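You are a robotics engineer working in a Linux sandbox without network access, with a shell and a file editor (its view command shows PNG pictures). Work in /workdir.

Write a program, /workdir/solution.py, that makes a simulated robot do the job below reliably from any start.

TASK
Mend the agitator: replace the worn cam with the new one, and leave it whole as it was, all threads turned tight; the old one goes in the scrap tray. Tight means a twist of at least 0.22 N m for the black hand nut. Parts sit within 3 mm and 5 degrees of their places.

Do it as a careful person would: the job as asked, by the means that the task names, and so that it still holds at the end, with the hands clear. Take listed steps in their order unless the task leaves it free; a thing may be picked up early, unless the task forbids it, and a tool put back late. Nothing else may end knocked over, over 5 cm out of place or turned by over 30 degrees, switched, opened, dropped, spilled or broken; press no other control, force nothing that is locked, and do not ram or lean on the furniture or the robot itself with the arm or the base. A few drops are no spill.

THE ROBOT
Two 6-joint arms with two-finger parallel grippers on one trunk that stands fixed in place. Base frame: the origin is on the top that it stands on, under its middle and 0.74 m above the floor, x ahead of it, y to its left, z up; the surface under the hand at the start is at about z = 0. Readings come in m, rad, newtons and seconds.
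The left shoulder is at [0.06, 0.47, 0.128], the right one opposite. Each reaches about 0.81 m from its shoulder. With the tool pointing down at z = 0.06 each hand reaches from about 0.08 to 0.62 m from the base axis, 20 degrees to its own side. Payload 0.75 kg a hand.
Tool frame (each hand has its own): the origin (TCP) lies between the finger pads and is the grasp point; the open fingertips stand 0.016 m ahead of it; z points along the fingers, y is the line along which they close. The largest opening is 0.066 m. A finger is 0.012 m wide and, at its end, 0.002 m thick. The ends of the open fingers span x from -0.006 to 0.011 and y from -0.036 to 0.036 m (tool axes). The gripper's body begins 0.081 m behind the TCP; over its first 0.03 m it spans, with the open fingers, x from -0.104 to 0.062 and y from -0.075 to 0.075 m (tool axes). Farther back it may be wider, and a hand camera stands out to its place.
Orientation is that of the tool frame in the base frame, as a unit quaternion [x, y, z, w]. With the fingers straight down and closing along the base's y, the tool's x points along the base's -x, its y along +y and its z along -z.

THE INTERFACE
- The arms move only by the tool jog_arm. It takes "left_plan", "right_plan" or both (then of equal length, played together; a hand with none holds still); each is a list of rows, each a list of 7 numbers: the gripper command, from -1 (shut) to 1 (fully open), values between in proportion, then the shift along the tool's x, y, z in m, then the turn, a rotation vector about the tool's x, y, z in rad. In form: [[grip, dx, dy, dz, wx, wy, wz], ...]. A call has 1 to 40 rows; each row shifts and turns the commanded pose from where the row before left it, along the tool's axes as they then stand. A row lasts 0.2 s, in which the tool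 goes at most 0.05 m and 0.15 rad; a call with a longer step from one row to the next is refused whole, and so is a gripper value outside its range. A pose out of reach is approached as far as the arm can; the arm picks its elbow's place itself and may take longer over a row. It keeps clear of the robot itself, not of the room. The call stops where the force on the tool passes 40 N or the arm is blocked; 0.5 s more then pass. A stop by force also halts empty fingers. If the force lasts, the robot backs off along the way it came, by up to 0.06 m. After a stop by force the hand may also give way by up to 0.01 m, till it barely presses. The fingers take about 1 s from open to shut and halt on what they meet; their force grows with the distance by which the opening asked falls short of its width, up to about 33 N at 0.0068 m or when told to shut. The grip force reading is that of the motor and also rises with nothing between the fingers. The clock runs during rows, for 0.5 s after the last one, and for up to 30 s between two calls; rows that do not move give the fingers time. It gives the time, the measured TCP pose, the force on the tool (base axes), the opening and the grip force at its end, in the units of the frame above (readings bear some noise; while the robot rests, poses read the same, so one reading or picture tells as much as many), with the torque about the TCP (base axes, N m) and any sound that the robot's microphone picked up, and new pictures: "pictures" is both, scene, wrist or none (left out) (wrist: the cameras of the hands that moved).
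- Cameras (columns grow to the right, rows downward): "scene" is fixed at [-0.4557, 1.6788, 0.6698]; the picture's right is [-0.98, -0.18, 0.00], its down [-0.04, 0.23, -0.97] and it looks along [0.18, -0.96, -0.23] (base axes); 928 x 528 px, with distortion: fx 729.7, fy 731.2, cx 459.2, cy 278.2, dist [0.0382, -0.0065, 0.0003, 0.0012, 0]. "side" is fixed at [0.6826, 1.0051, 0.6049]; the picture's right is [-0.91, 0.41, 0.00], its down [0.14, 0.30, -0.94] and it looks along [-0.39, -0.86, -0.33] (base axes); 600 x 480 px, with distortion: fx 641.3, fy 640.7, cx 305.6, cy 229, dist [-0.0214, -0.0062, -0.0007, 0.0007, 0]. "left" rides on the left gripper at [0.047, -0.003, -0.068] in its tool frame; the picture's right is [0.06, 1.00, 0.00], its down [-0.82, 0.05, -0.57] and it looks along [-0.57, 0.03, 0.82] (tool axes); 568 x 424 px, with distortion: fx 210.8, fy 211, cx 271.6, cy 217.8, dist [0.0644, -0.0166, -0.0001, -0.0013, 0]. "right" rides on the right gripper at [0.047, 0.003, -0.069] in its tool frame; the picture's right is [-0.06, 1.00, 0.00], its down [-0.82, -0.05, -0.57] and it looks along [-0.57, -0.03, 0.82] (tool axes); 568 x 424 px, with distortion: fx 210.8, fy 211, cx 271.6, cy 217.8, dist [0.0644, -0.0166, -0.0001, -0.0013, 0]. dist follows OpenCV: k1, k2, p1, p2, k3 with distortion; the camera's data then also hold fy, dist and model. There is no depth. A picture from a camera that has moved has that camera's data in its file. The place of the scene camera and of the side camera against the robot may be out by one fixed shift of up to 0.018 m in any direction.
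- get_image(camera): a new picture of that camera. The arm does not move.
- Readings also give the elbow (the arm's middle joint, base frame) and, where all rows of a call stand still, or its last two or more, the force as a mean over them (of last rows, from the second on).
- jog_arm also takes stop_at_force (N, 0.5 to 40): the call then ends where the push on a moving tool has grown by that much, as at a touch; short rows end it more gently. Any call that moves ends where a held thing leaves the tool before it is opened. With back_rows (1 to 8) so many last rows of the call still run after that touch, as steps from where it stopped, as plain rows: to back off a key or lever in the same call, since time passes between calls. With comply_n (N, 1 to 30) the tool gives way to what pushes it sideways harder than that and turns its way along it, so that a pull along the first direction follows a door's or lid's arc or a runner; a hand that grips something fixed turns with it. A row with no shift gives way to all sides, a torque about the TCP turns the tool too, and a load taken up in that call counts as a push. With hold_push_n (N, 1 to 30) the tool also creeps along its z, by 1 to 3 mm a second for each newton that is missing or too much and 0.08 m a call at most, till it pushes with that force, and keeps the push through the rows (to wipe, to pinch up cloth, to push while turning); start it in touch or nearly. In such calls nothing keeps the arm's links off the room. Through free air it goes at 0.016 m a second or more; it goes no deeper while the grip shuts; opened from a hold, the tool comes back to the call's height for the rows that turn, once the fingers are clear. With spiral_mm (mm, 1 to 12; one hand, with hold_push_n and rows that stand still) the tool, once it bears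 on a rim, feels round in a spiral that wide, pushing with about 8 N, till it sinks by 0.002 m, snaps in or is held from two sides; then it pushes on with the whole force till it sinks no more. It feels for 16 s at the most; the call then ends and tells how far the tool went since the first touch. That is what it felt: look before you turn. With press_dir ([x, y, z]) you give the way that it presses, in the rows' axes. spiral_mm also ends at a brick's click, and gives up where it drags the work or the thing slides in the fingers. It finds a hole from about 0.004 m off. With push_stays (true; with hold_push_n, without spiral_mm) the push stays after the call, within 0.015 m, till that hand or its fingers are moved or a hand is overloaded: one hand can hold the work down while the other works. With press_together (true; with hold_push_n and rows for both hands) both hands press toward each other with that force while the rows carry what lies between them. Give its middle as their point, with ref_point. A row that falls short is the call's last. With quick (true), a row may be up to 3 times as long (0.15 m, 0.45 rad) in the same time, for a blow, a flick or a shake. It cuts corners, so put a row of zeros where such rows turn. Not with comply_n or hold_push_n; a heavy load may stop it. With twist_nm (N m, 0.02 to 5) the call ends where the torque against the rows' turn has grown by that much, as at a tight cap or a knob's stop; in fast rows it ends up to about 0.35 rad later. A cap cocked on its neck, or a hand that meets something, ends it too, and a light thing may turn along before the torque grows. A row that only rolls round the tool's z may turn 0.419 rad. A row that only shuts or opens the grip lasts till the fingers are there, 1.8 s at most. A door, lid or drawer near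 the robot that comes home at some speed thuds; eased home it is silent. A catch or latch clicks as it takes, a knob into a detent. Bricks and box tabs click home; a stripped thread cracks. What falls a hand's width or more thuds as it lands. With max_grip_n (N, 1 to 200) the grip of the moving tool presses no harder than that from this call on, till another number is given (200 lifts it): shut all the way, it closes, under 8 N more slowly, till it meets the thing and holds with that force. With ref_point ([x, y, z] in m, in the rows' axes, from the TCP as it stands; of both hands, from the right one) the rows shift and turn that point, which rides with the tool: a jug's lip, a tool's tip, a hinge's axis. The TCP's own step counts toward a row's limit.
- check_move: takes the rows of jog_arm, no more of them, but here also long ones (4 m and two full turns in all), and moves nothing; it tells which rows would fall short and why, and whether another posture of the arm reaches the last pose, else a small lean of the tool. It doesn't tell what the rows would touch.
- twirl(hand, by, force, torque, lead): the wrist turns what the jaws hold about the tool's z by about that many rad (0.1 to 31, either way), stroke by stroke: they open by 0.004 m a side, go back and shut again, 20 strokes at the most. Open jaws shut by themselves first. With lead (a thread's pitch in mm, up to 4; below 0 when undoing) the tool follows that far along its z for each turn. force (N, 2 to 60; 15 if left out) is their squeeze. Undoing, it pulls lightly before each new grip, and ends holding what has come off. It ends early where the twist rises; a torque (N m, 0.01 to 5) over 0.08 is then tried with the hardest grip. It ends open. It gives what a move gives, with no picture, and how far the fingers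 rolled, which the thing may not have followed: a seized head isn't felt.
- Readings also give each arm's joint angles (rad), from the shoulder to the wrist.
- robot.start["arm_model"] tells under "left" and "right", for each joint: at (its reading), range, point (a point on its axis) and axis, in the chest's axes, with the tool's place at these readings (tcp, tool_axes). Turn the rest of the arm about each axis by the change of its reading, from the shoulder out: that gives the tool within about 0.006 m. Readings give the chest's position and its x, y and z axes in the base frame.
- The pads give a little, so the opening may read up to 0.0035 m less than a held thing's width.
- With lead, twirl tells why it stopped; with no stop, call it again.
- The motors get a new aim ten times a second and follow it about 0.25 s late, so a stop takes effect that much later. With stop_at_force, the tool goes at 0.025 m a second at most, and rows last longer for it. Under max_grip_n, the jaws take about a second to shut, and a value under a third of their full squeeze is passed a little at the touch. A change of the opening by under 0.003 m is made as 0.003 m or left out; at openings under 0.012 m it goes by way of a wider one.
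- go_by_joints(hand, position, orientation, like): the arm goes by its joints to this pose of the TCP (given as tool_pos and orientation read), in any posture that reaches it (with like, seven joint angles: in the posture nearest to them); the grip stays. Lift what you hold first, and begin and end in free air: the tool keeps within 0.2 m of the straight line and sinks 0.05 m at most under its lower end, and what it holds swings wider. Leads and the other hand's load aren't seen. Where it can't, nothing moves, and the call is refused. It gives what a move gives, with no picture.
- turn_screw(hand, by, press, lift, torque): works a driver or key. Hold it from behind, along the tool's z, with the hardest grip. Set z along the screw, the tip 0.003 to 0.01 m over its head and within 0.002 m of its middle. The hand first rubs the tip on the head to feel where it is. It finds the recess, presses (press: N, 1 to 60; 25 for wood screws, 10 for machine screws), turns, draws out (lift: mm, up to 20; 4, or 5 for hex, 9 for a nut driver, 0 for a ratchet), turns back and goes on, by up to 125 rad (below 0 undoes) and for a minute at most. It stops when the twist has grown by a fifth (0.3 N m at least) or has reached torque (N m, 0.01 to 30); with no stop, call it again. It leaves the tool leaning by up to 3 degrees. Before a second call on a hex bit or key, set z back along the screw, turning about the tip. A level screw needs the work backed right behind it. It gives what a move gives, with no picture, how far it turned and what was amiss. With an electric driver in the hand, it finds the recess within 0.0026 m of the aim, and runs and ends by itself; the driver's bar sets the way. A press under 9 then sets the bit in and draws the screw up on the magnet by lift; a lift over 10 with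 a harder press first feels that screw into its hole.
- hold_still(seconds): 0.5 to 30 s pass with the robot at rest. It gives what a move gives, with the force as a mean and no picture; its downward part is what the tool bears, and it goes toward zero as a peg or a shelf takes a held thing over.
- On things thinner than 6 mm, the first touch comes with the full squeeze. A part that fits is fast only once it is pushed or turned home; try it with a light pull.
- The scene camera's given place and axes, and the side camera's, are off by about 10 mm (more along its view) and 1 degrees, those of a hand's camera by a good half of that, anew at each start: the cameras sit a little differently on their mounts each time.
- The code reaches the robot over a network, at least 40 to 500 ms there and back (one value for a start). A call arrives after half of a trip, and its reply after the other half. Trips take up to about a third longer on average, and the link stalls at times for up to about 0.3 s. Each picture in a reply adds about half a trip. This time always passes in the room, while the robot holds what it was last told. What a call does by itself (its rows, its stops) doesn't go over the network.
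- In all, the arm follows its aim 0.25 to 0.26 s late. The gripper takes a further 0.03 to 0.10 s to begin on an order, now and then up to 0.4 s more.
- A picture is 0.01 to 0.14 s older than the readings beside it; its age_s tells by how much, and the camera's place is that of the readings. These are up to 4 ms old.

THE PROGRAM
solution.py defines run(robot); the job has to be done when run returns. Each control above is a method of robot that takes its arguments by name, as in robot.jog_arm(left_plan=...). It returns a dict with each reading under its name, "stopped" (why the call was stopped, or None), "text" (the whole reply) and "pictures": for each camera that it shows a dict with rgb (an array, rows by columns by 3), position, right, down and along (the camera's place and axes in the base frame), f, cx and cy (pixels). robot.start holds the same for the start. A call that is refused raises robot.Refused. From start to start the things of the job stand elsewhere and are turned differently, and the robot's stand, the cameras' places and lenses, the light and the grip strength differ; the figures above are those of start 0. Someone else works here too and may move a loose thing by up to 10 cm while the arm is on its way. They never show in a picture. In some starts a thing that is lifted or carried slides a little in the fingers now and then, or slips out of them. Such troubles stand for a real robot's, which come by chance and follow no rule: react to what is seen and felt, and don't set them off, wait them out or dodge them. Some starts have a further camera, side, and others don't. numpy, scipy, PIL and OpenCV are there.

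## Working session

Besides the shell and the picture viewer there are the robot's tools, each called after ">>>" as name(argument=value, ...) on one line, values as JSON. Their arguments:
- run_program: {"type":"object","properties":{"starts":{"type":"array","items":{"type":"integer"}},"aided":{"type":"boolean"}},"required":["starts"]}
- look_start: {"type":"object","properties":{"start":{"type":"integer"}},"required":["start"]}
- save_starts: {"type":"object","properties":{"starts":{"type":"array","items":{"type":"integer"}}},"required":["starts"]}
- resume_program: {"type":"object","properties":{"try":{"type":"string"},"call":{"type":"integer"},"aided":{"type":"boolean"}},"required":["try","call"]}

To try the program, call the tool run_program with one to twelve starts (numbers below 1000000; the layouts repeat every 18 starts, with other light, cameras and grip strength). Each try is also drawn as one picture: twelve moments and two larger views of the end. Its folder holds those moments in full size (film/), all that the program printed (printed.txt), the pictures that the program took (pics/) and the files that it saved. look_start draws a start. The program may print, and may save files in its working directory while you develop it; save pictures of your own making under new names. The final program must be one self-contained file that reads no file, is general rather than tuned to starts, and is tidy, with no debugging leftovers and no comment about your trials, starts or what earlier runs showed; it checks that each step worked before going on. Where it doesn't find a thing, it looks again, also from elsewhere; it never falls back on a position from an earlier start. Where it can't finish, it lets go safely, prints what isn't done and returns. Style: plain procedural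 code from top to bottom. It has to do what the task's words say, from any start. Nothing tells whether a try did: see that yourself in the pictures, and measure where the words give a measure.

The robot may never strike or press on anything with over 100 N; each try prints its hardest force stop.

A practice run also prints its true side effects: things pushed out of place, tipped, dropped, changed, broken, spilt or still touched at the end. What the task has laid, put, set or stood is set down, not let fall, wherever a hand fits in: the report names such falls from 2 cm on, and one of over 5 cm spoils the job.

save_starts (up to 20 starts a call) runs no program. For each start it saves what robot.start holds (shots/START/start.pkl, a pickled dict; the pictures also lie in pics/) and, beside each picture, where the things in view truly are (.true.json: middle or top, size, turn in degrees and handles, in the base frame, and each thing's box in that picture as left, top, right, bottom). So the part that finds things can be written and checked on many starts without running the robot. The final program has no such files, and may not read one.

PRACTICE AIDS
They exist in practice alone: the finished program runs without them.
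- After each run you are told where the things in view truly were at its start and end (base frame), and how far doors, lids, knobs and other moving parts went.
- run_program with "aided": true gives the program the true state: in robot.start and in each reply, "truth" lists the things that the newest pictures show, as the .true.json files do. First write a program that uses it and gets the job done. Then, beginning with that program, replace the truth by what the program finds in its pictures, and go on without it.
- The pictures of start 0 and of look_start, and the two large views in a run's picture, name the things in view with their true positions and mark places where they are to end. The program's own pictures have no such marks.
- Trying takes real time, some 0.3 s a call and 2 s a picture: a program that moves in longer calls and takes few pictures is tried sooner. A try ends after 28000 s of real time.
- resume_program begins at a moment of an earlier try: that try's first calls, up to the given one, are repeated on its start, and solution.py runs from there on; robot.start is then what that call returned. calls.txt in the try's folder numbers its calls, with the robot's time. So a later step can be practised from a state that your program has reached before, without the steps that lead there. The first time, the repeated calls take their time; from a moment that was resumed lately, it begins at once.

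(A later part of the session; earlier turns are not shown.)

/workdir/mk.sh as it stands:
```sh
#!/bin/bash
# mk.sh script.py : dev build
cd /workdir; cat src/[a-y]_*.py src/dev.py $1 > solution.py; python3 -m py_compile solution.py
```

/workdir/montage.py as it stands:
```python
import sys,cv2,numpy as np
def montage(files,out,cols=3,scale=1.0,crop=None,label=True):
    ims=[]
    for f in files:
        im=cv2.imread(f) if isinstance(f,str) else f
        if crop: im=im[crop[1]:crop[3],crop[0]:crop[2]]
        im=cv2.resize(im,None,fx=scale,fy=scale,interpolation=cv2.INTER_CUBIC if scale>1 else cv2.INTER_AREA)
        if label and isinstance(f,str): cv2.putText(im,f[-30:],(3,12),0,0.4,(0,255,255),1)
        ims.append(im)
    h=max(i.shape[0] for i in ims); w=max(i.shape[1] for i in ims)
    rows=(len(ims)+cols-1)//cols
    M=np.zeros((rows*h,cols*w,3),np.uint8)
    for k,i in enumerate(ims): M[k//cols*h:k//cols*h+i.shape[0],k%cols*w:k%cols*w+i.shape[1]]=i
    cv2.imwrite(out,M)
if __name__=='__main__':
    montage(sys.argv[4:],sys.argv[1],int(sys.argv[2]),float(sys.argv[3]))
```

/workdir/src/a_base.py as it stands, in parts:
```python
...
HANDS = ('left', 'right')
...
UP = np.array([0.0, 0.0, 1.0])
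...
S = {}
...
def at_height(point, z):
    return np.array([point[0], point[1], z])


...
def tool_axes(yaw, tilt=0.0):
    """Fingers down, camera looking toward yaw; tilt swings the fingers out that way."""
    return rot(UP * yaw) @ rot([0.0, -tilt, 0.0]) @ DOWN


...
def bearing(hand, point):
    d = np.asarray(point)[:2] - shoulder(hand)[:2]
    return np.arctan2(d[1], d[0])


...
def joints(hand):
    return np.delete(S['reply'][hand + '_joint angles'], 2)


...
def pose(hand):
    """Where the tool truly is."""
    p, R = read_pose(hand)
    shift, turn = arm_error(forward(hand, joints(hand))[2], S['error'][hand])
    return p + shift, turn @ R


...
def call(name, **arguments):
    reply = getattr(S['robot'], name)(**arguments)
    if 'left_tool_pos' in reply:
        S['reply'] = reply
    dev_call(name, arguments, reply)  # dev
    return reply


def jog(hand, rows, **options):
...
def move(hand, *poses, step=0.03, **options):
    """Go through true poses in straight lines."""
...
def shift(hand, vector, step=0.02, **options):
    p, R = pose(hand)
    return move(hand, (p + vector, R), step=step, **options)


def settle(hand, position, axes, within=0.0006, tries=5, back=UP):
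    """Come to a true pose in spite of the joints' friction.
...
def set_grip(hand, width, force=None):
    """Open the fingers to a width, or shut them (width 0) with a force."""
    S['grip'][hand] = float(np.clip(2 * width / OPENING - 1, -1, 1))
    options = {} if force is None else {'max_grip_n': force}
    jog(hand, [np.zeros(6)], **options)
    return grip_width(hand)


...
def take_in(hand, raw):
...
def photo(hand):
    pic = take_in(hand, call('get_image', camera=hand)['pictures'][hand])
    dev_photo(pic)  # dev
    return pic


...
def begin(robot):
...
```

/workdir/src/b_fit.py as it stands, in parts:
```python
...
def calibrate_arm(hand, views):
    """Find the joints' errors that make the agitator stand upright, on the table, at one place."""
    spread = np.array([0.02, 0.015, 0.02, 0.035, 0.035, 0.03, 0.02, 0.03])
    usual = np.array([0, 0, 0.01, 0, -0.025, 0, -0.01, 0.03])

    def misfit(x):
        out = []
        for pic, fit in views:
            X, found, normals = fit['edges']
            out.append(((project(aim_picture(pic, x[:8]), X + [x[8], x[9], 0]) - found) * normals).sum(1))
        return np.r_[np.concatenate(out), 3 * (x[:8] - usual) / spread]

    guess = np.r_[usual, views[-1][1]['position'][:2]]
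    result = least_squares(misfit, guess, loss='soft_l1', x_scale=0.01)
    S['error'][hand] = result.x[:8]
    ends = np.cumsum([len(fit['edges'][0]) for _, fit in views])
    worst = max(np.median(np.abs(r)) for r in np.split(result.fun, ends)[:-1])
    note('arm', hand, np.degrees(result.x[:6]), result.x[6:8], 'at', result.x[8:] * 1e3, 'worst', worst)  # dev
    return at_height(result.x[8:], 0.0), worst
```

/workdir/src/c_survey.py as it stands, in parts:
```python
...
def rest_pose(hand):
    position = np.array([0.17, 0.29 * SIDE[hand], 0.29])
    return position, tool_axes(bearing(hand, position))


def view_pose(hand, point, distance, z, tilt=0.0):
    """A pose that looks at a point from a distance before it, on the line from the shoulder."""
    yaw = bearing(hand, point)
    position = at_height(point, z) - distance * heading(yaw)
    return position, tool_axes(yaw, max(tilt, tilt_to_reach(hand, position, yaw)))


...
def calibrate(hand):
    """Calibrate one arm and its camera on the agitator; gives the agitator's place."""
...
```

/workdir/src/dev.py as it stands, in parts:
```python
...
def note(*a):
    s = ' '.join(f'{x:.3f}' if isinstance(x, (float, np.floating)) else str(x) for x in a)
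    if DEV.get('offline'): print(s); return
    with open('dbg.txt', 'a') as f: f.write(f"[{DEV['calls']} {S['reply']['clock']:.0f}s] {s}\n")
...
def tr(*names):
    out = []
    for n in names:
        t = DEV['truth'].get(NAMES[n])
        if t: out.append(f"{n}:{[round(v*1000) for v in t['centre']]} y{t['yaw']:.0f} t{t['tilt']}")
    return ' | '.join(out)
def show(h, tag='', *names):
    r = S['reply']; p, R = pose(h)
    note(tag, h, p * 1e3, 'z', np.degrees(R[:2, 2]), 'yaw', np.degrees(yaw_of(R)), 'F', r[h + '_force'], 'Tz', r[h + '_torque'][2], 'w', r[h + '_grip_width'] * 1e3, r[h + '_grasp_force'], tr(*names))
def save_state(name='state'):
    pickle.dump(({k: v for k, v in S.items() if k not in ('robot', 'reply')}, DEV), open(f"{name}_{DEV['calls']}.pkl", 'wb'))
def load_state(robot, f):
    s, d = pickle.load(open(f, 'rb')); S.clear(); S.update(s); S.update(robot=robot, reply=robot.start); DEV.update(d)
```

```bash
cd /workdir && cut -c1-200 runs/007_start0/dbg.txt; echo; cut -c1-200 runs/007_start5/dbg.txt
```

```text
[4 6s] mount left [-3.18 -4.01  6.1 ] [0.53 0.56 0.29] 0.098 207
[6 7s] arm left [ 0.   -0.32  0.   -0.38 -0.63 -0.01] [-0.01  0.03] at [221.97 -27.18] worst 0.268
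[8 9s] arm left [-0.02 -0.63  0.35 -0.59 -0.72  0.74] [-0.01 -0.01] at [225.35 -25.06] worst 0.310
[10 10s] arm left [-0.05 -0.18 -0.09 -0.54 -0.65  0.51] [-0.02 -0.02] at [225.13 -26.76] worst 0.407
[12 12s] arm left [-0.06 -0.92  1.23 -0.51 -1.26  0.39] [-0.04 -0.  ] at [223.49 -22.96] worst 0.482
[12 12s] mount left [-3.22 -4.1   6.12] [0.49 0.58 0.26] 0.087 589
[12 12s] arm left [-0.06 -0.91  1.22 -0.48 -1.27  0.36] [-0.04 -0.  ] at [223.43 -23.06] worst 0.507
[12 12s] AGITATOR left [223.43 -23.06   0.  ] base:[218, -28, 96] y-53 t0
[14 15s]  settle [ 1.72 -0.27  3.45] [-0.39  0.12 -0.17]
[15 17s]  settle [ 0.33 -0.58  0.95] [0.01 0.15 0.31]
[16 19s]  settle [-0.09  1.28 -2.17] [ 0.43  0.09 -0.09]
[17 21s]  settle [1.31 0.19 0.24] [-0.31 -0.37 -0.24]
[18 21s]  seen [-0.15  0.26  0.1 ] [-0.02 -0.19] 0.879
[19 22s]    down [ 1.91 -1.11 -3.19] [-0.3  -0.37 -0.25]
[20 23s]    down [  2.1   -1.37 -10.44] [ 0.15 -0.14 -0.26]
[21 24s]    down [  2.1   -1.84 -15.47] [ 0.31 -0.12 -0.27]
[24 30s]  settle [-3.33 -0.74 -1.75] [-0.17 -0.23  0.39]
[25 32s]  settle [0.27 0.39 0.01] [ 0.09  0.27 -0.43]
[26 34s]  settle [-0.54 -0.22  0.42] [ 0.09 -0.28  0.23]
[27 36s]  settle [-0.34 -0.41 -0.77] [-0.12  0.    0.14]
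[28 36s]    down [-0.24 -0.14 -5.02] [-0.12  0.01  0.13]
[29 37s]    down [ 0.55  0.35 -7.3 ] [-0.05  0.1   0.06]
[30 38s]    down [  0.25   1.53 -10.56] [-0.12  0.01  0.22]
[33 43s] mount right [-0.28  1.79 -3.86] [-0.07  0.49 -0.31] 0.102 217
[35 44s] arm right [-0.01 -0.28 -0.65  3.28 -1.1   0.02] [-0.01  0.03] at [214.67 -19.89] worst 0.174
[37 46s] arm right [-0.15 -0.41 -0.47  2.76 -1.37  2.09] [-0.01 -0.05] at [225.1  -23.14] worst 0.409
[39 47s] arm right [-0.37 -0.53 -0.39  2.92 -1.46  1.23] [-0.   -0.04] at [223.36 -22.75] worst 0.587
[41 49s] arm right [-7.28 -0.36 -0.35  2.93 -1.61  0.72] [-0.01 -0.03] at [273.97 -44.17] worst 0.676
[41 49s] mount right [-0.33  1.92 -3.84] [-0.    0.52 -0.28] 0.077 622
[41 49s] arm right [-7.31 -0.36 -0.36  2.98 -1.64  0.69] [-0.01 -0.03] at [274.03 -44.08] worst 0.680
[41 49s] AGITATOR right [274.03 -44.08   0.  ] base:[218, -28, 96] y-53 t0
[43 52s]  settle [-4.71  5.3   4.52] [ 0.72 -0.47 -0.25]
[44 54s]  settle [-0.03  0.43 -0.75] [0.02 0.12 0.2 ]
[45 56s]  settle [-0.43  0.57  1.1 ] [0.33 0.04 0.04]
[46 58s]  settle [-1.47  0.78 -1.77] [-0.3   0.23  0.04]
[47 58s]  seen [ 0.11  0.27 -0.13] [-0.27 -0.06] 0.946
[48 59s]    down [-1.24  0.99 -5.41] [-0.45  0.28  0.17]
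[49 60s]    down [ -0.72   0.94 -10.73] [-0.75  0.38  0.12]
[50 61s]    down [  0.7    0.87 -14.95] [-0.9   0.43  0.09]
[53 66s]  settle [ 0.74  0.75 -1.57] [0.21 0.12 0.11]
[54 68s]  settle [1.27 1.63 0.03] [ 0.26  0.04 -0.03]
[55 70s]  settle [-0.31 -0.9  -0.17] [-0.2  -0.06  0.13]
[56 72s]  settle [ 0.01 -0.53 -0.08] [ 0.36  0.09 -0.13]
[57 73s]    down [-0.03 -0.89 -2.96] [ 0.35  0.08 -0.16]
[58 74s]    down [ 0.06 -0.18 -5.95] [ 0.3   0.16 -0.09]
[59 75s]    down [ 0.44  0.16 -9.16] [ 0.29  0.14 -0.12]

[4 7s] mount left [-3.27  3.84 -2.22] [-0.59 -0.06 -0.2 ] 0.110 212
[6 9s] arm left [-0.   -0.41  0.11  0.98 -1.39  0.01] [-0.01  0.03] at [ 185.12 -115.4 ] worst 0.135
[8 11s] arm left [ 0.   -0.83  0.73  0.94 -1.64 -0.63] [-0.01 -0.02] at [ 183.08 -114.59] worst 0.209
[10 13s] arm left [ 0.07 -0.93  1.12  0.94 -2.06 -0.76] [-0.02 -0.01] at [ 181.88 -114.37] worst 0.215
[12 15s] arm left [ 0.06 -1.    1.24  0.92 -2.09 -0.71] [-0.02 -0.01] at [ 182.14 -113.9 ] worst 0.224
[12 15s] mount left [-3.27  3.82 -2.19] [-0.58 -0.05 -0.21] 0.081 616
[12 15s] arm left [ 0.06 -1.01  1.24  0.92 -2.09 -0.72] [-0.02 -0.01] at [ 182.14 -113.9 ] worst 0.219
[12 15s] AGITATOR left [ 182.14 -113.9     0.  ] base:[180, -115, 96] y-80 t0
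[14 19s]  settle [ 1.45 -2.61  6.59] [-1.4   0.03  0.1 ]
[15 21s]  settle [-2.6  -0.74 -0.85] [ 0.01 -0.29  0.12]
[16 24s]  settle [ 1.06  0.95 -1.32] [ 0.19  0.24 -0.08]
[17 26s]  settle [-0.07  0.13  0.49] [ 0.14 -0.14  0.09]
[18 26s]  seen [-0.34 -0.31 -0.09] [0.19 0.12] 0.931
[19 27s]    down [ 0.23 -0.46 -2.64] [ 0.14 -0.13  0.09]
[20 28s]    down [ 0.53 -1.33 -6.06] [ 0.07 -0.21  0.12]
[21 29s]    down [  0.14  -1.01 -14.72] [ 0.73 -0.14  0.14]
[24 36s]  settle [-1.3  -0.22 -0.55] [ 0.08  0.01 -0.19]
[25 38s]  settle [-0.7  -0.81  0.16] [-0.25  0.15  0.13]
[26 40s]  settle [-0.4  -0.04 -1.97] [ 0.23  0.2  -0.03]
[27 42s]  settle [ 0.81 -0.22  1.65] [-0.4  -0.04 -0.03]
[28 43s]    down [ 1.12 -0.52 -0.63] [-0.4  -0.04 -0.03]
[29 44s]    down [ 0.92  0.38 -3.22] [-0.4  -0.05 -0.19]
[30 45s]    down [ 1.13 -0.24 -6.29] [-0.4  -0.05 -0.18]
[33 51s] mount right [-4.81 -4.03  6.03] [0.82 0.18 0.15] 0.150 203
[35 52s] arm right [-0.01 -0.11 -1.02  2.1   1.21  0.03] [-0.01  0.03] at [ 181.59 -112.17] worst 0.240
[37 55s] arm right [-0.12 -0.3  -0.88  1.57  1.32 -0.8 ] [-0.01 -0.04] at [ 182.84 -113.92] worst 0.454
[39 57s] arm right [ 0.01 -0.22 -1.22  1.88  1.23 -1.96] [ 0.02 -0.04] at [ 177.2  -110.95] worst 0.617
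[41 59s] arm right [ 0.08  0.04 -1.68  1.99  1.3  -2.56] [ 0.04 -0.04] at [ 175.11 -109.12] worst 0.564
[41 59s] mount right [-4.88 -3.78  5.99] [0.92 0.26 0.24] 0.138 598
[41 59s] arm right [ 0.06  0.02 -1.67  2.08  1.23 -2.65] [ 0.04 -0.04] at [ 174.91 -108.89] worst 0.619
[41 59s] AGITATOR right [ 174.91 -108.89    0.  ] base:[180, -115, 96] y-80 t0
[43 63s]  settle [-3.34  6.95  5.14] [ 0.84 -0.45  0.01]
[44 65s]  settle [ 1.99  0.28 -0.66] [-0.1   0.13 -0.32]
[45 67s]  settle [-1.64  0.24 -0.82] [ 0.3  -0.27  0.06]
[46 70s]  settle [-0.41  0.98 -1.25] [-0.26  0.16 -0.17]
[47 70s]  seen [-0.05 -0.65  1.24] [-0.2  -0.16] 0.953
[48 71s]    down [ 0.3   0.41 -2.64] [-0.33  0.25 -0.17]
[49 72s]    down [ 1.14  0.22 -6.44] [-0.48  0.28 -0.2 ]
[50 73s]    down [ 1.25  0.37 -9.64] [-0.48  0.27 -0.12]
[53 79s]  settle [ 0.45  0.65 -0.25] [ 0.33  0.23 -0.28]
[54 81s]  settle [-0.46  0.78 -0.2 ] [-0.15 -0.09 -0.03]
[55 84s]  settle [0.49 0.08 0.73] [0.05 0.04 0.14]
[56 86s]  settle [ 0.27 -0.51  0.72] [-0.06 -0.02 -0.28]
[57 87s]    down [ 1.06 -0.75 -1.41] [-0.05 -0.04 -0.29]
[58 88s]    down [ 1.14 -1.28 -4.05] [-0.05 -0.05 -0.15]
[59 89s]    down [ 1.03 -1.6  -7.8 ] [-0.21 -0.05 -0.17]
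```

```bash
cd /workdir && python3 - <<'E'
s=open('src/b_fit.py').read()
s=s.replace("spread = np.array([0.02, 0.015, 0.02, 0.035, 0.035, 0.03, 0.02, 0.03])","spread = np.array([1e-4, 0.015, 0.02, 0.035, 0.035, 0.03, 0.02, 0.03])")
open('src/b_fit.py','w').write(s)
E
cat > e6.py <<'E'
def run(robot):
    begin(robot)
    S['open pics']={h:[take_in(h,robot.start['pictures'][h])] for h in HANDS}
    for h in HANDS: move(h,rest_pose(h))
    S['A']={}
    for h in HANDS:
        A=S['A'][h]=calibrate(h); note('AGITATOR',h,A*1e3,tr('base'))
        move(h,view_pose(h,A,0.17,0.27),rest_pose(h))
    save_state()
    h='left'; A=S['A'][h]; yaw=bearing(h,A); R=tool_axes(yaw,np.radians(85))
    goal=at_height(A,0.103)
    move(h,(goal-0.12*R[:,2]+0.08*UP,R),(goal-0.09*R[:,2],R)); show(h,'pre'); photo(h)
    settle(h,goal-0.05*R[:,2],R,within=0.0015,tries=2,back=-R[:,2]); show(h,'pre2'); photo(h)
    move(h,(goal,R),step=0.01); show(h,'in'); photo(h)
    set_grip(h,0); show(h,'shut','base','auger'); photo(h); show(h,'shut','base','auger')
    r=jog(h,[np.zeros(6)]*8,hold_push_n=15,press_dir=list(R.T@-UP),push_stays=True); show(h,'pressed'); photo(h); show(h,'pressed','base','auger')
    call('get_image',camera='side'); save_state()
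    h='right'; A=S['A'][h]; R=tool_axes(bearing(h,A))
    move(h,(at_height(A,0.265),R)); settle(h,at_height(A,0.25),R,within=0.0015,tries=3); show(h,'over'); photo(h)
    move(h,(at_height(A,0.208),R),step=0.01); show(h,'at cap'); photo(h)
    set_grip(h,0,15); show(h,'shut'); photo(h); save_state()
    for k in range(10):
        jog(h,[np.r_[R.T@(0.005*UP),0,0,0]]); photo(h); show(h,'pull','cap','base'); show('left')
    call('get_image',camera='side'); save_state()
E
./mk.sh e6.py
```

```text
(no output)
```

>>> run_program(starts=[0], aided=true)

```text
start 0: the program ran to its end; ended at 60 s after 65 calls; force stops 0; side effects: agitator auger is still touched; agitator cup is still touched; picture: runs/008_start0/film.png
truly, at the start (base frame, m): agitator base middle [0.218, -0.028, 0.096], turned -53.0 degrees; agitator auger middle [0.218, -0.028, 0.09], turned -53.0 degrees; new cam middle [0.295, 0.285, 0.016], turned -90.0 degrees; thrust ring middle [0.218, -0.028, 0.153], turned -53.0 degrees; black hand nut middle [0.218, -0.028, 0.169], turned -53.0 degrees; blue softener cap middle [0.218, -0.028, 0.201], turned -53.0 degrees; worn cam middle [0.218, -0.028, 0.136], turned -53.0 degrees; scrap tray top [0.308, -0.278, 0.005], turned -115.0 degrees; scrap tray middle [0.308, -0.278, 0.015], turned -115.0 degrees; agitator leaflet middle [0.53, -0.021, 0.133], turned -95.0 degrees; spares tray middle [0.315, 0.24, 0.007], turned -90.0 degrees
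truly, at the end (base frame, m): agitator base middle [0.219, -0.035, 0.096], turned -53.0 degrees; agitator auger middle [0.219, -0.035, 0.09], turned -53.0 degrees; new cam middle [0.295, 0.285, 0.016], turned -90.0 degrees; thrust ring middle [0.219, -0.035, 0.153], turned -53.0 degrees; black hand nut middle [0.219, -0.035, 0.169], turned -53.0 degrees; blue softener cap middle [0.219, -0.035, 0.252], turned -52.0 degrees; worn cam middle [0.219, -0.035, 0.136], turned -53.0 degrees; scrap tray top [0.308, -0.278, 0.005], turned -115.0 degrees; scrap tray middle [0.308, -0.278, 0.015], turned -115.0 degrees; agitator leaflet middle [0.53, -0.021, 0.133], turned -95.0 degrees; spares tray middle [0.315, 0.24, 0.007], turned -90.0 degrees
```

```bash
cd /workdir && d=$(ls -d runs/* | tail -1); echo $d; grep -v -e ' mount ' $d/dbg.txt | cut -c1-260; ls $d/state* $d/pics/*side*
```

```text
runs/008_start0
[6 7s] arm left [ 0.   -0.33 -0.02 -0.34 -0.6  -0.01] [-0.01  0.03] at [221.71 -27.13] worst 0.259
[8 9s] arm left [-0.   -0.62  0.32 -0.53 -0.69  0.74] [-0.01 -0.01] at [224.87 -25.21] worst 0.300
[10 10s] arm left [-0.   -0.19 -0.11 -0.49 -0.63  0.54] [-0.01 -0.02] at [224.52 -26.93] worst 0.409
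[12 12s] arm left [-0.   -0.9   1.18 -0.48 -1.24  0.43] [-0.04 -0.  ] at [222.94 -23.27] worst 0.418
[12 12s] arm left [-0.   -0.9   1.17 -0.45 -1.25  0.4 ] [-0.04 -0.  ] at [222.86 -23.38] worst 0.460
[12 12s] AGITATOR left [222.86 -23.38   0.  ] base:[218, -28, 96] y-53 t0
[17 18s] arm right [-0.   -0.28 -0.75  3.23 -0.96  0.03] [-0.01  0.03] at [214.96 -20.1 ] worst 0.178
[19 19s] arm right [-0.   -0.36 -0.62  2.72 -1.21  2.18] [-0.01 -0.05] at [224.42 -22.93] worst 0.418
[21 21s] arm right [-0.   -0.35 -0.56  2.87 -1.49  1.16] [-0.   -0.05] at [220.86 -21.01] worst 0.500
[23 22s] arm right [-0.   -0.8   0.17  3.02 -1.61  0.67] [-0.02 -0.02] at [217.63 -23.7 ] worst 0.755
[23 22s] arm right [-0.   -0.8   0.16  3.07 -1.63  0.64] [-0.02 -0.02] at [217.49 -23.54] worst 0.778
[23 22s] AGITATOR right [217.49 -23.54   0.  ] base:[218, -28, 96] y-53 t0
[25 29s] pre left [195.33  66.34 112.  ] z [ 17.99 -54.12] yaw -71.571 F [-0.5, 3.2, 2.0] Tz 0.040 w 66.000 0.100 
[28 33s] pre2 left [209.64  23.4  106.72] z [ 18.17 -54.12] yaw -71.477 F [-1.3, 2.6, 1.2] Tz 0.010 w 66.000 0.000 
[30 35s] in left [223.7  -22.27 103.37] z [ 18.18 -54.1 ] yaw -71.449 F [-1.0, 4.0, 1.6] Tz -0.020 w 66.000 0.000 
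[32 36s] shut left [222.39 -23.17 102.97] z [ 17.84 -54.21] yaw -71.810 F [-0.8, 4.3, 3.5] Tz -0.010 w 48.200 32.800 base:[218, -28, 96] y-53 t0 | auger:[218, -28, 90] y-53 t0
[33 36s] shut left [222.39 -23.17 102.97] z [ 17.84 -54.21] yaw -71.810 F [-0.8, 4.3, 3.5] Tz -0.010 w 48.200 32.800 base:[218, -28, 96] y-53 t0 | auger:[218, -28, 90] y-53 t0
[34 39s] pressed left [223.99 -28.01 103.16] z [ 17.85 -54.41] yaw -71.846 F [-2.1, 7.1, 14.5] Tz -0.040 w 48.100 32.300 
[35 39s] pressed left [223.99 -28.01 103.16] z [ 17.85 -54.41] yaw -71.846 F [-2.1, 7.1, 14.5] Tz -0.040 w 48.100 32.300 base:[220, -32, 96] y-53 t0 | auger:[220, -32, 90] y-53 t0
[39 46s] over right [217.27 -22.23 251.29] z [0.01 0.4 ] yaw 70.582 F [-1.0, 1.4, 3.7] Tz -0.060 w 66.000 0.000 
[41 48s] at cap right [219.61 -22.08 197.68] z [-0.35 -1.74] yaw 70.726 F [2.2, 8.5, 1.8] Tz -0.020 w 66.000 0.100 
[43 50s] shut right [220.7  -22.97 196.98] z [-0.23 -1.51] yaw 70.708 F [-0.2, 4.8, -0.7] Tz 0.000 w 55.100 12.600 
[46 51s] pull right [220.42 -24.27 197.25] z [-0.37 -1.9 ] yaw 70.720 F [-2.6, -6.6, -11.3] Tz -0.040 w 55.200 13.000 cap:[219, -34, 201] y-53 t0 | base:[219, -34, 96] y-53 t0
[46 51s]  left [223.99 -30.   103.05] z [ 17.74 -54.46] yaw -71.961 F [-0.7, 0.6, 14.3] Tz 0.070 w 48.100 32.700 
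[48 52s] pull right [220.07 -24.7  198.59] z [-0.59 -2.76] yaw 70.782 F [-3.5, -8.8, -14.7] Tz -0.010 w 55.300 13.400 cap:[219, -35, 201] y-53 t0 | base:[219, -35, 96] y-53 t0
[48 52s]  left [223.68 -30.51 103.06] z [ 17.68 -54.48] yaw -72.028 F [-0.6, 2.1, 15.3] Tz -0.050 w 48.100 32.800 
[50 52s] pull right [219.88 -25.33 201.58] z [-0.68 -2.82] yaw 70.653 F [-3.0, -7.3, -16.7] Tz -0.030 w 55.700 14.900 cap:[219, -35, 201] y-53 t0 | base:[219, -35, 96] y-53 t0
[50 52s]  left [223.68 -30.61 103.06] z [ 17.64 -54.5 ] yaw -72.075 F [-0.4, 1.8, 14.6] Tz -0.040 w 48.100 32.300 
[51 53s]    >> jog_arm {} ['heard: pop']
[52 53s] pull right [220.43 -24.75 211.71] z [-0.57 -2.77] yaw 70.672 F [-0.8, -1.6, -4.5] Tz -0.030 w 55.100 12.400 cap:[220, -34, 211] y-52 t0 | base:[219, -35, 96] y-53 t0
[52 53s]  left [223.78 -30.61 102.96] z [ 17.68 -54.48] yaw -72.028 F [-1.6, 0.4, 14.2] Tz 0.050 w 48.100 32.000 
[54 54s] pull right [220.55 -23.72 218.86] z [-0.39 -2.22] yaw 70.658 F [0.4, -0.8, -3.2] Tz -0.020 w 55.100 12.700 cap:[220, -33, 218] y-52 t1 | base:[219, -35, 96] y-53 t0
[54 54s]  left [223.78 -30.6  102.95] z [ 17.74 -54.47] yaw -71.964 F [-0.2, 0.6, 14.9] Tz -0.110 w 48.100 32.200 
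[56 55s] pull right [220.29 -24.3  225.57] z [-0.44 -2.14] yaw 70.638 F [-1.0, -2.5, -3.0] Tz -0.060 w 55.100 12.100 cap:[220, -34, 224] y-52 t1 | base:[219, -35, 96] y-53 t0
[56 55s]  left [223.78 -30.6  102.95] z [ 17.63 -54.51] yaw -72.076 F [0.1, 0.4, 15.3] Tz -0.070 w 48.100 32.500 
[58 56s] pull right [220.33 -24.41 234.52] z [-0.27 -1.76] yaw 70.722 F [-2.3, -5.4, -4.6] Tz -0.050 w 55.100 12.600 cap:[219, -34, 233] y-52 t1 | base:[219, -35, 96] y-53 t0
[58 56s]  left [223.78 -30.6  102.95] z [ 17.74 -54.47] yaw -71.964 F [0.0, 0.1, 14.8] Tz -0.040 w 48.100 32.700 
[60 57s] pull right [220.07 -24.8  241.36] z [-0.14 -1.53] yaw 70.785 F [-2.0, -7.3, -4.5] Tz -0.020 w 55.100 12.800 cap:[219, -35, 240] y-52 t2 | base:[219, -35, 96] y-53 t0
[60 57s]  left [223.78 -30.6  102.95] z [ 17.74 -54.47] yaw -71.964 F [-0.5, 0.5, 15.9] Tz -0.060 w 48.100 32.100 
[62 58s] pull right [220.42 -24.48 248.2 ] z [ 0.03 -1.15] yaw 70.855 F [-3.0, -8.8, -4.1] Tz -0.080 w 55.100 12.000 cap:[220, -34, 247] y-52 t2 | base:[219, -35, 96] y-53 t0
[62 58s]  left [223.78 -30.59 102.95] z [ 17.74 -54.47] yaw -71.964 F [-1.1, 1.5, 15.3] Tz -0.070 w 48.100 31.700 
[64 59s] pull right [220.47 -24.95 253.22] z [ 0.05 -1.15] yaw 70.911 F [-3.1, -8.7, -6.2] Tz -0.060 w 55.100 12.100 cap:[219, -35, 252] y-52 t2 | base:[219, -35, 96] y-53 t0
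[64 59s]  left [223.78 -30.59 102.95] z [ 17.74 -54.47] yaw -71.964 F [-0.4, 1.6, 15.2] Tz -0.030 w 48.100 32.500 
runs/008_start0/pics/000_side.json
runs/008_start0/pics/000_side.png
runs/008_start0/pics/042_side.json
runs/008_start0/pics/042_side.png
runs/008_start0/pics/075_side.json
runs/008_start0/pics/075_side.png
runs/008_start0/state_24.pkl
runs/008_start0/state_36.pkl
runs/008_start0/state_44.pkl
runs/008_start0/state_65.pkl
```

```bash
cd /workdir && python3 montage.py v/a.png 2 1.2 runs/008_start0/pics/042_side.png runs/008_start0/pics/075_side.png; ls runs/008_start0/pics/*.png | tr '\n' ' '; cat runs/008_start0/calls.txt | tail -42 | cut -c1-150
```

```text
runs/008_start0/pics/000_left.png runs/008_start0/pics/000_right.png runs/008_start0/pics/000_scene.png runs/008_start0/pics/000_side.png runs/008_start0/pics/005_left.png runs/008_start0/pics/007_left.png runs/008_start0/pics/009_left.png runs/008_start0/pics/011_left.png runs/008_start0/pics/014_left.png runs/008_start0/pics/017_right.png runs/008_start0/pics/020_right.png runs/008_start0/pics/022_right.png runs/008_start0/pics/024_right.png runs/008_start0/pics/026_right.png runs/008_start0/pics/031_left.png runs/008_start0/pics/034_left.png runs/008_start0/pics/037_left.png runs/008_start0/pics/039_left.png runs/008_start0/pics/041_left.png runs/008_start0/pics/042_side.png runs/008_start0/pics/047_right.png runs/008_start0/pics/050_right.png runs/008_start0/pics/052_right.png runs/008_start0/pics/054_right.png runs/008_start0/pics/056_right.png runs/008_start0/pics/058_right.png runs/008_start0/pics/061_right.png runs/008_start0/pics/063_right.png runs/008_start0/pics/065_right.png runs/008_start0/pics/067_right.png runs/008_start0/pics/069_right.png runs/008_start0/pics/071_right.png runs/008_start0/pics/074_right.png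 runs/008_start0/pics/075_side.png 24 25.3 s jog_arm
25 28.7 s jog_arm
26 28.8 s get_image
27 30.9 s jog_arm
28 32.8 s jog_arm
29 32.9 s get_image
30 34.6 s jog_arm
31 34.7 s get_image
32 36.3 s jog_arm
33 36.6 s get_image
34 38.9 s jog_arm
35 39.0 s get_image
36 39.1 s get_image
37 42.1 s jog_arm
38 44.0 s jog_arm
39 46.1 s jog_arm
40 46.2 s get_image
41 47.9 s jog_arm
42 47.9 s get_image
43 49.6 s jog_arm
44 49.7 s get_image
45 50.6 s jog_arm
46 50.7 s get_image
47 51.6 s jog_arm
48 51.6 s get_image
49 52.5 s jog_arm
50 52.6 s get_image
51 53.4 s jog_arm
52 53.5 s get_image
53 54.4 s jog_arm
54 54.4 s get_image
55 55.3 s jog_arm
56 55.4 s get_image
57 56.3 s jog_arm
58 56.4 s get_image
59 57.3 s jog_arm
60 57.3 s get_image
61 58.2 s jog_arm
62 58.3 s get_image
63 59.2 s jog_arm
64 59.3 s get_image
65 59.4 s get_image
```

View /workdir/v/a.png

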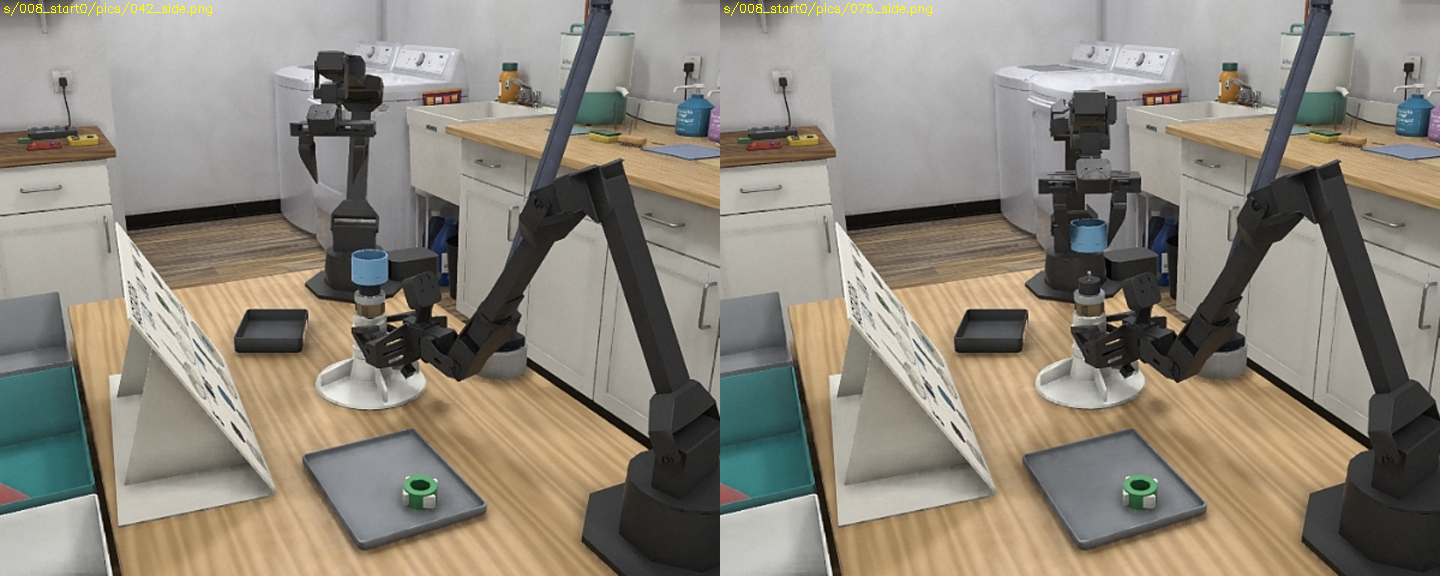

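```bash
cd /workdir && cat > e7.py <<'E'
def run(robot):
    load_state(robot,'/workdir/runs/008_start0/state_65.pkl')
    h='right'; A=S['A'][h]+[0.001,-0.005,0]
    p,R=pose(h)
    spot=np.array([0.10,-0.2,0]); R2=tool_axes(bearing(h,spot))
    move(h,(at_height(p,0.27),R),(at_height(spot,0.25),R2),(at_height(spot,0.05),R2)); show(h,'above'); photo(h); show(h,'above','cap')
    shift(h,-0.05*UP,step=0.005,stop_at_force=6); show(h,'down'); photo(h); show(h,'down','cap')
    set_grip(h,0.066); photo(h); show(h,'open','cap')
    move(h,(at_height(spot,0.09),R2)); photo(h); show(h,'up','cap')
    R=tool_axes(bearing(h,A))
    move(h,(at_height(spot,0.25),R2),view_pose(h,A,0.06,0.24)); photo(h)
    move(h,(at_height(A,0.24),R)); photo(h)
    settle(h,at_height(A,0.215),R,within=0.001,tries=3); show(h,'over'); photo(h); show(h,'over','nut','base')
    call('get_image',camera='side'); save_state()
E
./mk.sh e7.py
```

```text
(no output)
```

>>> resume_program(try="runs/008_start0", call=65, aided=true)

```text
start 0: the program ran to its end; ended at 79 s after 17 calls; force stops 0; side effects: agitator auger is still touched; picture: runs/009_start0/film.png
truly, at the start (base frame, m): agitator base middle [0.218, -0.028, 0.096], turned -53.0 degrees; agitator auger middle [0.218, -0.028, 0.09], turned -53.0 degrees; new cam middle [0.295, 0.285, 0.016], turned -90.0 degrees; thrust ring middle [0.218, -0.028, 0.153], turned -53.0 degrees; black hand nut middle [0.218, -0.028, 0.169], turned -53.0 degrees; blue softener cap middle [0.218, -0.028, 0.201], turned -53.0 degrees; worn cam middle [0.218, -0.028, 0.136], turned -53.0 degrees; scrap tray top [0.308, -0.278, 0.005], turned -115.0 degrees; scrap tray middle [0.308, -0.278, 0.015], turned -115.0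 degrees; agitator leaflet middle [0.53, -0.021, 0.133], turned -95.0 degrees; spares tray middle [0.315, 0.24, 0.007], turned -90.0 degrees
truly, at the end (base frame, m): agitator base middle [0.219, -0.035, 0.096], turned -53.0 degrees; agitator auger middle [0.219, -0.035, 0.09], turned -53.0 degrees; new cam middle [0.295, 0.285, 0.016], turned -90.0 degrees; thrust ring middle [0.219, -0.035, 0.153], turned -53.0 degrees; black hand nut middle [0.219, -0.035, 0.169], turned -53.0 degrees; blue softener cap middle [0.099, -0.206, 0.02], turned -39.0 degrees; worn cam middle [0.219, -0.035, 0.136], turned -53.0 degrees; scrap tray top [0.308, -0.278, 0.005], turned -115.0 degrees; scrap tray middle [0.308, -0.278, 0.015], turned -115.0 degrees; agitator leaflet middle [0.53, -0.021, 0.133], turned -95.0 degrees; spares tray middle [0.315, 0.24, 0.007], turned -90.0 degrees
```

```bash
cd /workdir && d=$(ls -d runs/* | tail -1); echo $d; grep -v -e ' mount ' $d/dbg.txt | cut -c1-260; ls $d/state* $d/pics/*.png | tr '\n' ' '; tail -3 $d/calls.txt
```

```text
runs/009_start0
[66 63s] above right [ 102.06 -195.31   55.4 ] z [0.43 1.19] yaw 82.042 F [-0.6, 1.3, 0.5] Tz -0.090 w 55.100 12.400 
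[67 63s] above right [ 102.06 -195.31   55.4 ] z [0.43 1.19] yaw 82.042 F [-0.6, 1.3, 0.5] Tz -0.090 w 55.100 12.400 cap:[99, -204, 54] y-40 t4
[68 66s]    >> jog_arm {'stop_at_force': 6} ["stopped in row 9 (right hand): the force on the tool changed by as much as was asked; the commanded pose now lies on the row's line, as far along as the tool got"]
[68 66s] down right [ 102.4  -196.84   19.21] z [0.46 1.12] yaw 81.956 F [0.3, -0.1, -0.7] Tz -0.020 w 54.600 15.900 
[69 66s] down right [ 102.4  -196.84   19.21] z [0.46 1.12] yaw 81.956 F [0.3, -0.1, -0.7] Tz -0.020 w 54.600 15.900 cap:[99, -206, 20] y-39 t0
[71 67s] open right [ 102.49 -197.23   19.19] z [0.38 1.05] yaw 82.037 F [0.2, 1.2, -0.8] Tz 0.000 w 65.600 0.100 cap:[99, -206, 20] y-39 t0
[73 68s] up right [ 100.59 -205.39   86.62] z [ 0.17 -0.66] yaw 81.653 F [0.4, -0.4, -3.0] Tz 0.150 w 65.600 0.000 cap:[99, -206, 20] y-39 t0
[80 79s] over right [218.8  -30.21 211.37] z [-0.25 -0.68] yaw 70.274 F [-1.8, -4.3, -1.1] Tz -0.080 w 65.600 0.000 
[81 79s] over right [218.8  -30.21 211.37] z [-0.25 -0.68] yaw 70.274 F [-1.8, -4.3, -1.1] Tz -0.080 w 65.600 0.000 nut:[219, -35, 169] y-53 t0 | base:[219, -35, 96] y-53 t0
runs/009_start0/pics/076_side.png runs/009_start0/pics/078_right.png runs/009_start0/pics/081_right.png runs/009_start0/pics/083_right.png runs/009_start0/pics/085_right.png runs/009_start0/pics/088_right.png runs/009_start0/pics/090_right.png runs/009_start0/pics/095_right.png runs/009_start0/pics/096_side.png runs/009_start0/state_82.pkl 80 78.7 s jog_arm
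81 78.8 s get_image
82 79.0 s get_image
```

```bash
cd /workdir && P=runs/009_start0/pics; python3 montage.py v/a.png 3 1.0 runs/008_start0/pics/034_left.png runs/008_start0/pics/047_right.png $P/078_right.png $P/088_right.png $P/090_right.png $P/095_right.png
```

```text
(no output)
```

View /workdir/v/a.png

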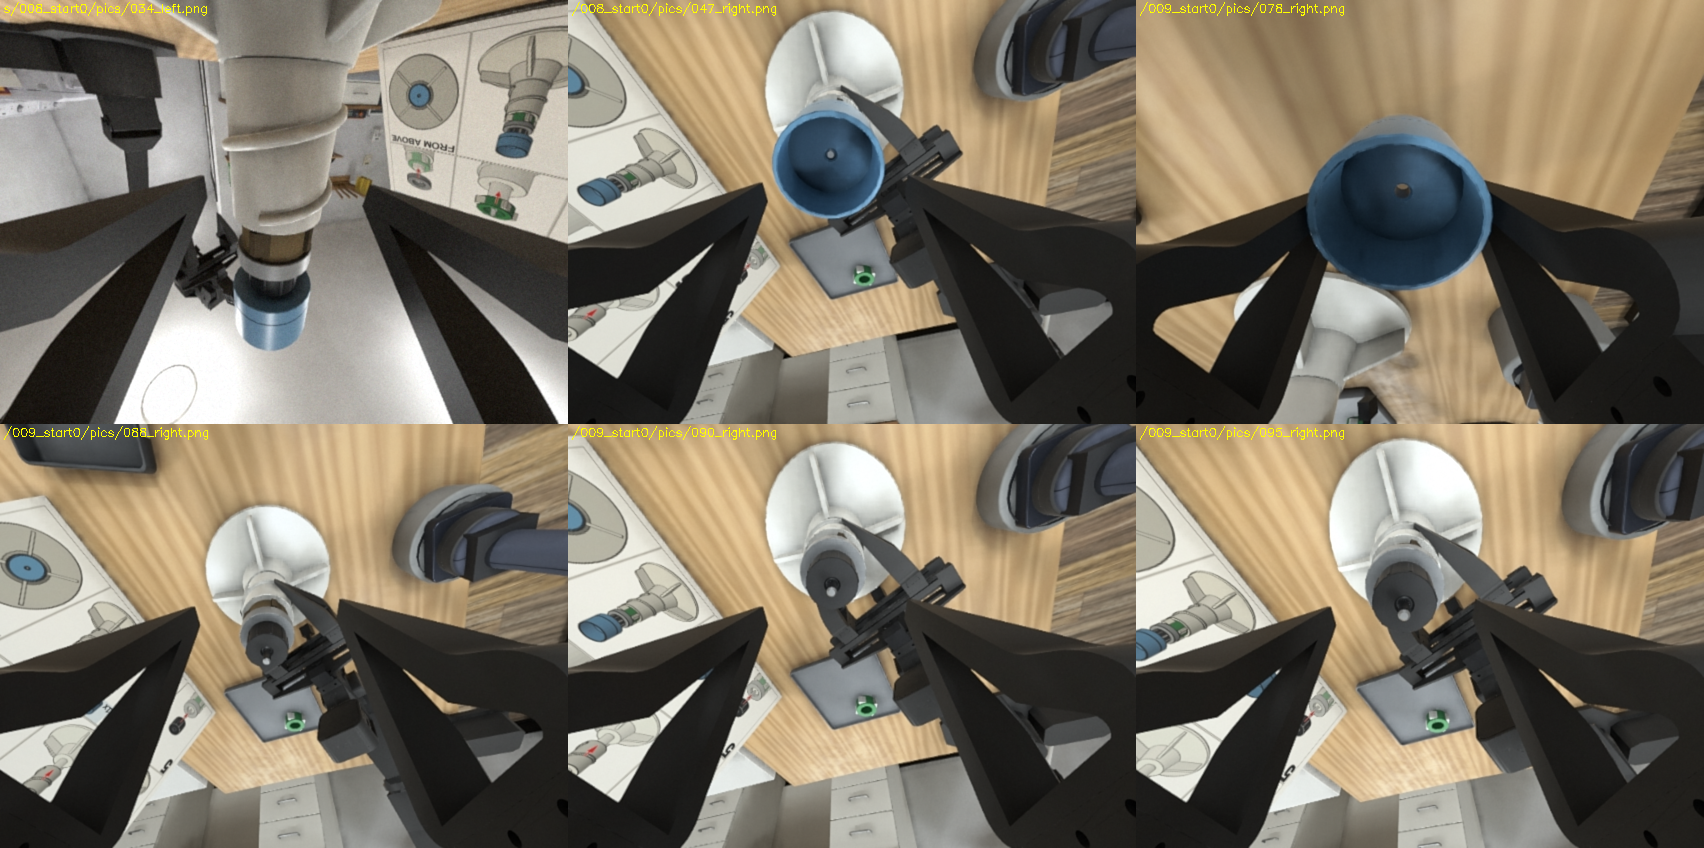

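```bash
cd /workdir && cat > e8.py <<'E'
def run(robot):
    load_state(robot,'/workdir/runs/009_start0/state_82.pkl')
    h='right'; p,R=pose(h)
    A=np.array([0.2188,-0.0302,0]); R=tool_axes(bearing(h,A))
    set_grip(h,0.046)
    settle(h,at_height(A,0.182),R,within=0.001,tries=3); show(h,'at'); photo(h); show(h,'at','nut','base')
    set_grip(h,0,200); photo(h); show(h,'shut','nut','base','auger'); photo('left'); save_state()
    for k in range(4):
        r=call('twirl',hand=h,by=-6.28,force=30,torque=1.0,lead=-2.0); note(r['text'].replace('\n',' / ') if k==0 else '')
        photo(h); show(h,'tw','nut','base','auger','ring'); photo('left'); save_state()
E
./mk.sh e8.py
```

```text
(no output)
```

>>> resume_program(try="runs/009_start0", call=82, aided=true)

```text
start 0: the program ran to its end; ended at 319 s after 20 calls; force stops 0; side effects: agitator auger is still touched; worn cam is still touched; thrust ring is still touched; picture: runs/010_start0/film.png
truly, at the start (base frame, m): agitator base middle [0.218, -0.028, 0.096], turned -53.0 degrees; agitator auger middle [0.218, -0.028, 0.09], turned -53.0 degrees; new cam middle [0.295, 0.285, 0.016], turned -90.0 degrees; thrust ring middle [0.218, -0.028, 0.153], turned -53.0 degrees; black hand nut middle [0.218, -0.028, 0.169], turned -53.0 degrees; blue softener cap middle [0.218, -0.028, 0.201], turned -53.0 degrees; worn cam middle [0.218, -0.028, 0.136], turned -53.0 degrees; scrap tray top [0.308, -0.278, 0.005], turned -115.0 degrees; scrap tray middle [0.308, -0.278, 0.015], turned -115.0 degrees; agitator leaflet middle [0.53, -0.021, 0.133], turned -95.0 degrees; spares tray middle [0.315, 0.24, 0.007], turned -90.0 degrees
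truly, at the end (base frame, m): agitator base middle [0.219, -0.035, 0.096], turned -53.0 degrees; agitator auger middle [0.219, -0.036, 0.09], turned -53.0 degrees; new cam middle [0.295, 0.285, 0.016], turned -90.0 degrees; thrust ring middle [0.218, -0.035, 0.153], turned -50.0 degrees; black hand nut middle [0.219, -0.035, 0.17], turned 97.0 degrees; blue softener cap middle [0.099, -0.206, 0.02], turned -39.0 degrees; worn cam middle [0.22, -0.036, 0.136], turned -63.0 degrees; scrap tray top [0.308, -0.278, 0.005], turned -115.0 degrees; scrap tray middle [0.308, -0.278, 0.015], turned -115.0 degrees; agitator leaflet middle [0.53, -0.021, 0.133], turned -95.0 degrees; spares tray middle [0.315, 0.24, 0.007], turned -90.0 degrees
```

```bash
cd /workdir && d=$(ls -d runs/* | tail -1); echo $d; grep -v -e ' mount ' $d/dbg.txt | cut -c1-1500; ls $d/state* $d/pics/*.png | tr '\n' ' '; tail -3 $d/calls.txt
```

```text
runs/010_start0
[86 87s] at right [219.07 -30.18 181.06] z [-0.1  -0.13] yaw 70.182 F [-0.1, 1.1, 3.1] Tz -0.050 w 45.600 0.100 
[87 87s] at right [219.07 -30.18 181.06] z [-0.1  -0.13] yaw 70.182 F [-0.1, 1.1, 3.1] Tz -0.050 w 45.600 0.100 nut:[219, -35, 169] y-53 t0 | base:[219, -35, 96] y-53 t0
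[89 88s] shut right [218.67 -30.38 180.87] z [-0.19 -0.19] yaw 70.183 F [-0.5, -1.6, 1.8] Tz -0.050 w 32.700 33.300 nut:[219, -35, 169] y-53 t0 | base:[219, -35, 96] y-53 t0 | auger:[219, -35, 90] y-53 t0
[91 163s]    >> twirl {'hand': 'right', 'by': -6.28, 'force': 30, 'torque': 1.0, 'lead': -2.0} ['fingers rolled: -2.67', 'strokes: 5']
[91 163s] clock: 162.8 / left_tool_pos: [0.2268, -0.0354, 0.0979] / left_orientation: [0.421, 0.581, -0.405, 0.567] / left_force: [-0.3, 0.3, 15.6] / left_mean force: [-0.35, 1.21, 15.38] / left_still pressing with: 15 / left_torque: [0.06, 0.06, 0.01] / left_grip_width: 0.0481 / left_grasp_force: 32.0 / left_joint angles: [1.253, 0.475, 0.0, 2.173, 0.005, -1.047, -0.009] / left_elbow: [0.1189, 0.289, 0.3681] / right_tool_pos: [0.2269, -0.0398, 0.1574] / right_orientation: [0.841, 0.54, -0.011, 0.044] / right_force: [2.2, 4.9, 0.4] / right_mean force: [1.62, 4.59, 1.31] / right_torque: [-0.07, 0.03, 0.0] / right_grip_width: 0.066 / right_grasp_force: 0.0 / right_joint angles: [1.225, 0.417, 0.0, 1.225, -0.056, 1.567, -3.058] / right_elbow: [0.12, -0.304, 0.3778] / chest position: [-0.0, 0.0002, 0.128] / chest axes: [[1.0, 0.0, 0.0001], [0.0, 1.0, 0.0], [-0.0001, 0.0, 1.0]] / fingers rolled: -2.67 / strokes: 5
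[92 163s] tw right [218.41 -31.79 162.56] z [-0.42 -1.67] yaw -115.306 F [2.2, 4.9, 0.4] Tz 0.000 w 66.000 0.000 nut:[219, -35, 170] y97 t0 | base:[219, -35, 96] y-53 t0 | auger:[219, -35, 90] y-53 t0 | ring:[219, -36, 153] y-53 t0
[94 217s]    >> twirl {'hand': 'right', 'by': -6.28, 'force': 30, 'torque': 1.0, 'lead': -2.0} ['fingers rolled: -0.052', 'strokes: 3', 'stopped: the arm has no room for the strokes']
[94 217s] 
[95 217s] tw right [218.11 -30.93 152.75] z [-0.08 -2.01] yaw -115.062 F [1.5, 5.6, 5.7] Tz -0.040 w 44.100 33.100 nut:[219, -35, 170] y97 t0 | base:[219, -35, 96] y-53 t0 | auger:[219, -35, 90] y-53 t0 | ring:[219, -35, 153] y-52 t0
[97 270s]    >> twirl {'hand': 'right', 'by': -6.28, 'force': 30, 'torque': 1.0, 'lead': -2.0} ['fingers rolled: -0.052', 'strokes: 3', 'stopped: the arm has no room for the strokes']
[97 270s] 
[98 270s] tw right [218.32 -30.08 146.49] z [ 0.11 -2.29] yaw -114.842 F [1.5, 3.8, 2.2] Tz -0.060 w 42.900 33.400 nut:[219, -35, 170] y98 t0 | base:[219, -35, 96] y-53 t0 | auger:[219, -36, 90] y-53 t0 | ring:[218, -34, 153] y-54 t0
[100 319s]    >> twirl {'hand': 'right', 'by': -6.28, 'force': 30, 'torque': 1.0, 'lead': -2.0} ['fingers rolled: -0.052', 'strokes: 3', 'stopped: the arm has no room for the strokes']
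[100 319s] 
[101 319s] tw right [217.59 -31.73 145.85] z [ 0.46 -3.03] yaw -114.328 F [2.5, 6.5, 0.0] Tz -0.040 w 42.600 32.500 nut:[219, -35, 170] y97 t0 | base:[219, -35, 96] y-53 t0 | auger:[219, -36, 90] y-53 t0 | ring:[218, -35, 153] y-50 t0
runs/010_start0/pics/098_side.png runs/010_start0/pics/104_right.png runs/010_start0/pics/107_right.png runs/010_start0/pics/108_left.png runs/010_start0/pics/111_right.png runs/010_start0/pics/112_left.png runs/010_start0/pics/115_right.png runs/010_start0/pics/116_left.png runs/010_start0/pics/119_right.png runs/010_start0/pics/120_left.png runs/010_start0/pics/123_right.png runs/010_start0/pics/124_left.png runs/010_start0/state_102.pkl runs/010_start0/state_90.pkl runs/010_start0/state_93.pkl runs/010_start0/state_96.pkl runs/010_start0/state_99.pkl 100 318.9 s twirl
101 319.0 s get_image
102 319.1 s get_image
```

```bash
cd /workdir && cat > e9.py <<'E'
def roll(h,to,rise=0.0,step=0.35,**o):
    a=to-joints(h)[5]; n=int(np.ceil(abs(a)/step))
    return jog(h,[[0,0,-rise/n,0,0,a/n]]*n,**o)
def run(robot):
    load_state(robot,'/workdir/runs/010_start0/state_90.pkl')
    h='right'
    for k in range(6):
        jog(h,[[0,0,0,0,0,-0.05]]); show(h,'first',); note(joints(h)[5], S['reply'][h+'_torque'])
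    for k in range(6):
        roll(h,-2.9,0.001); photo(h); show(h,'turned','nut','base'); note(joints(h)); photo('left')
        set_grip(h,0.046); roll(h,2.9); show(h,'back'); set_grip(h,0); photo(h); show(h,'shut','nut'); save_state()
E
./mk.sh e9.py
```

```text
(no output)
```

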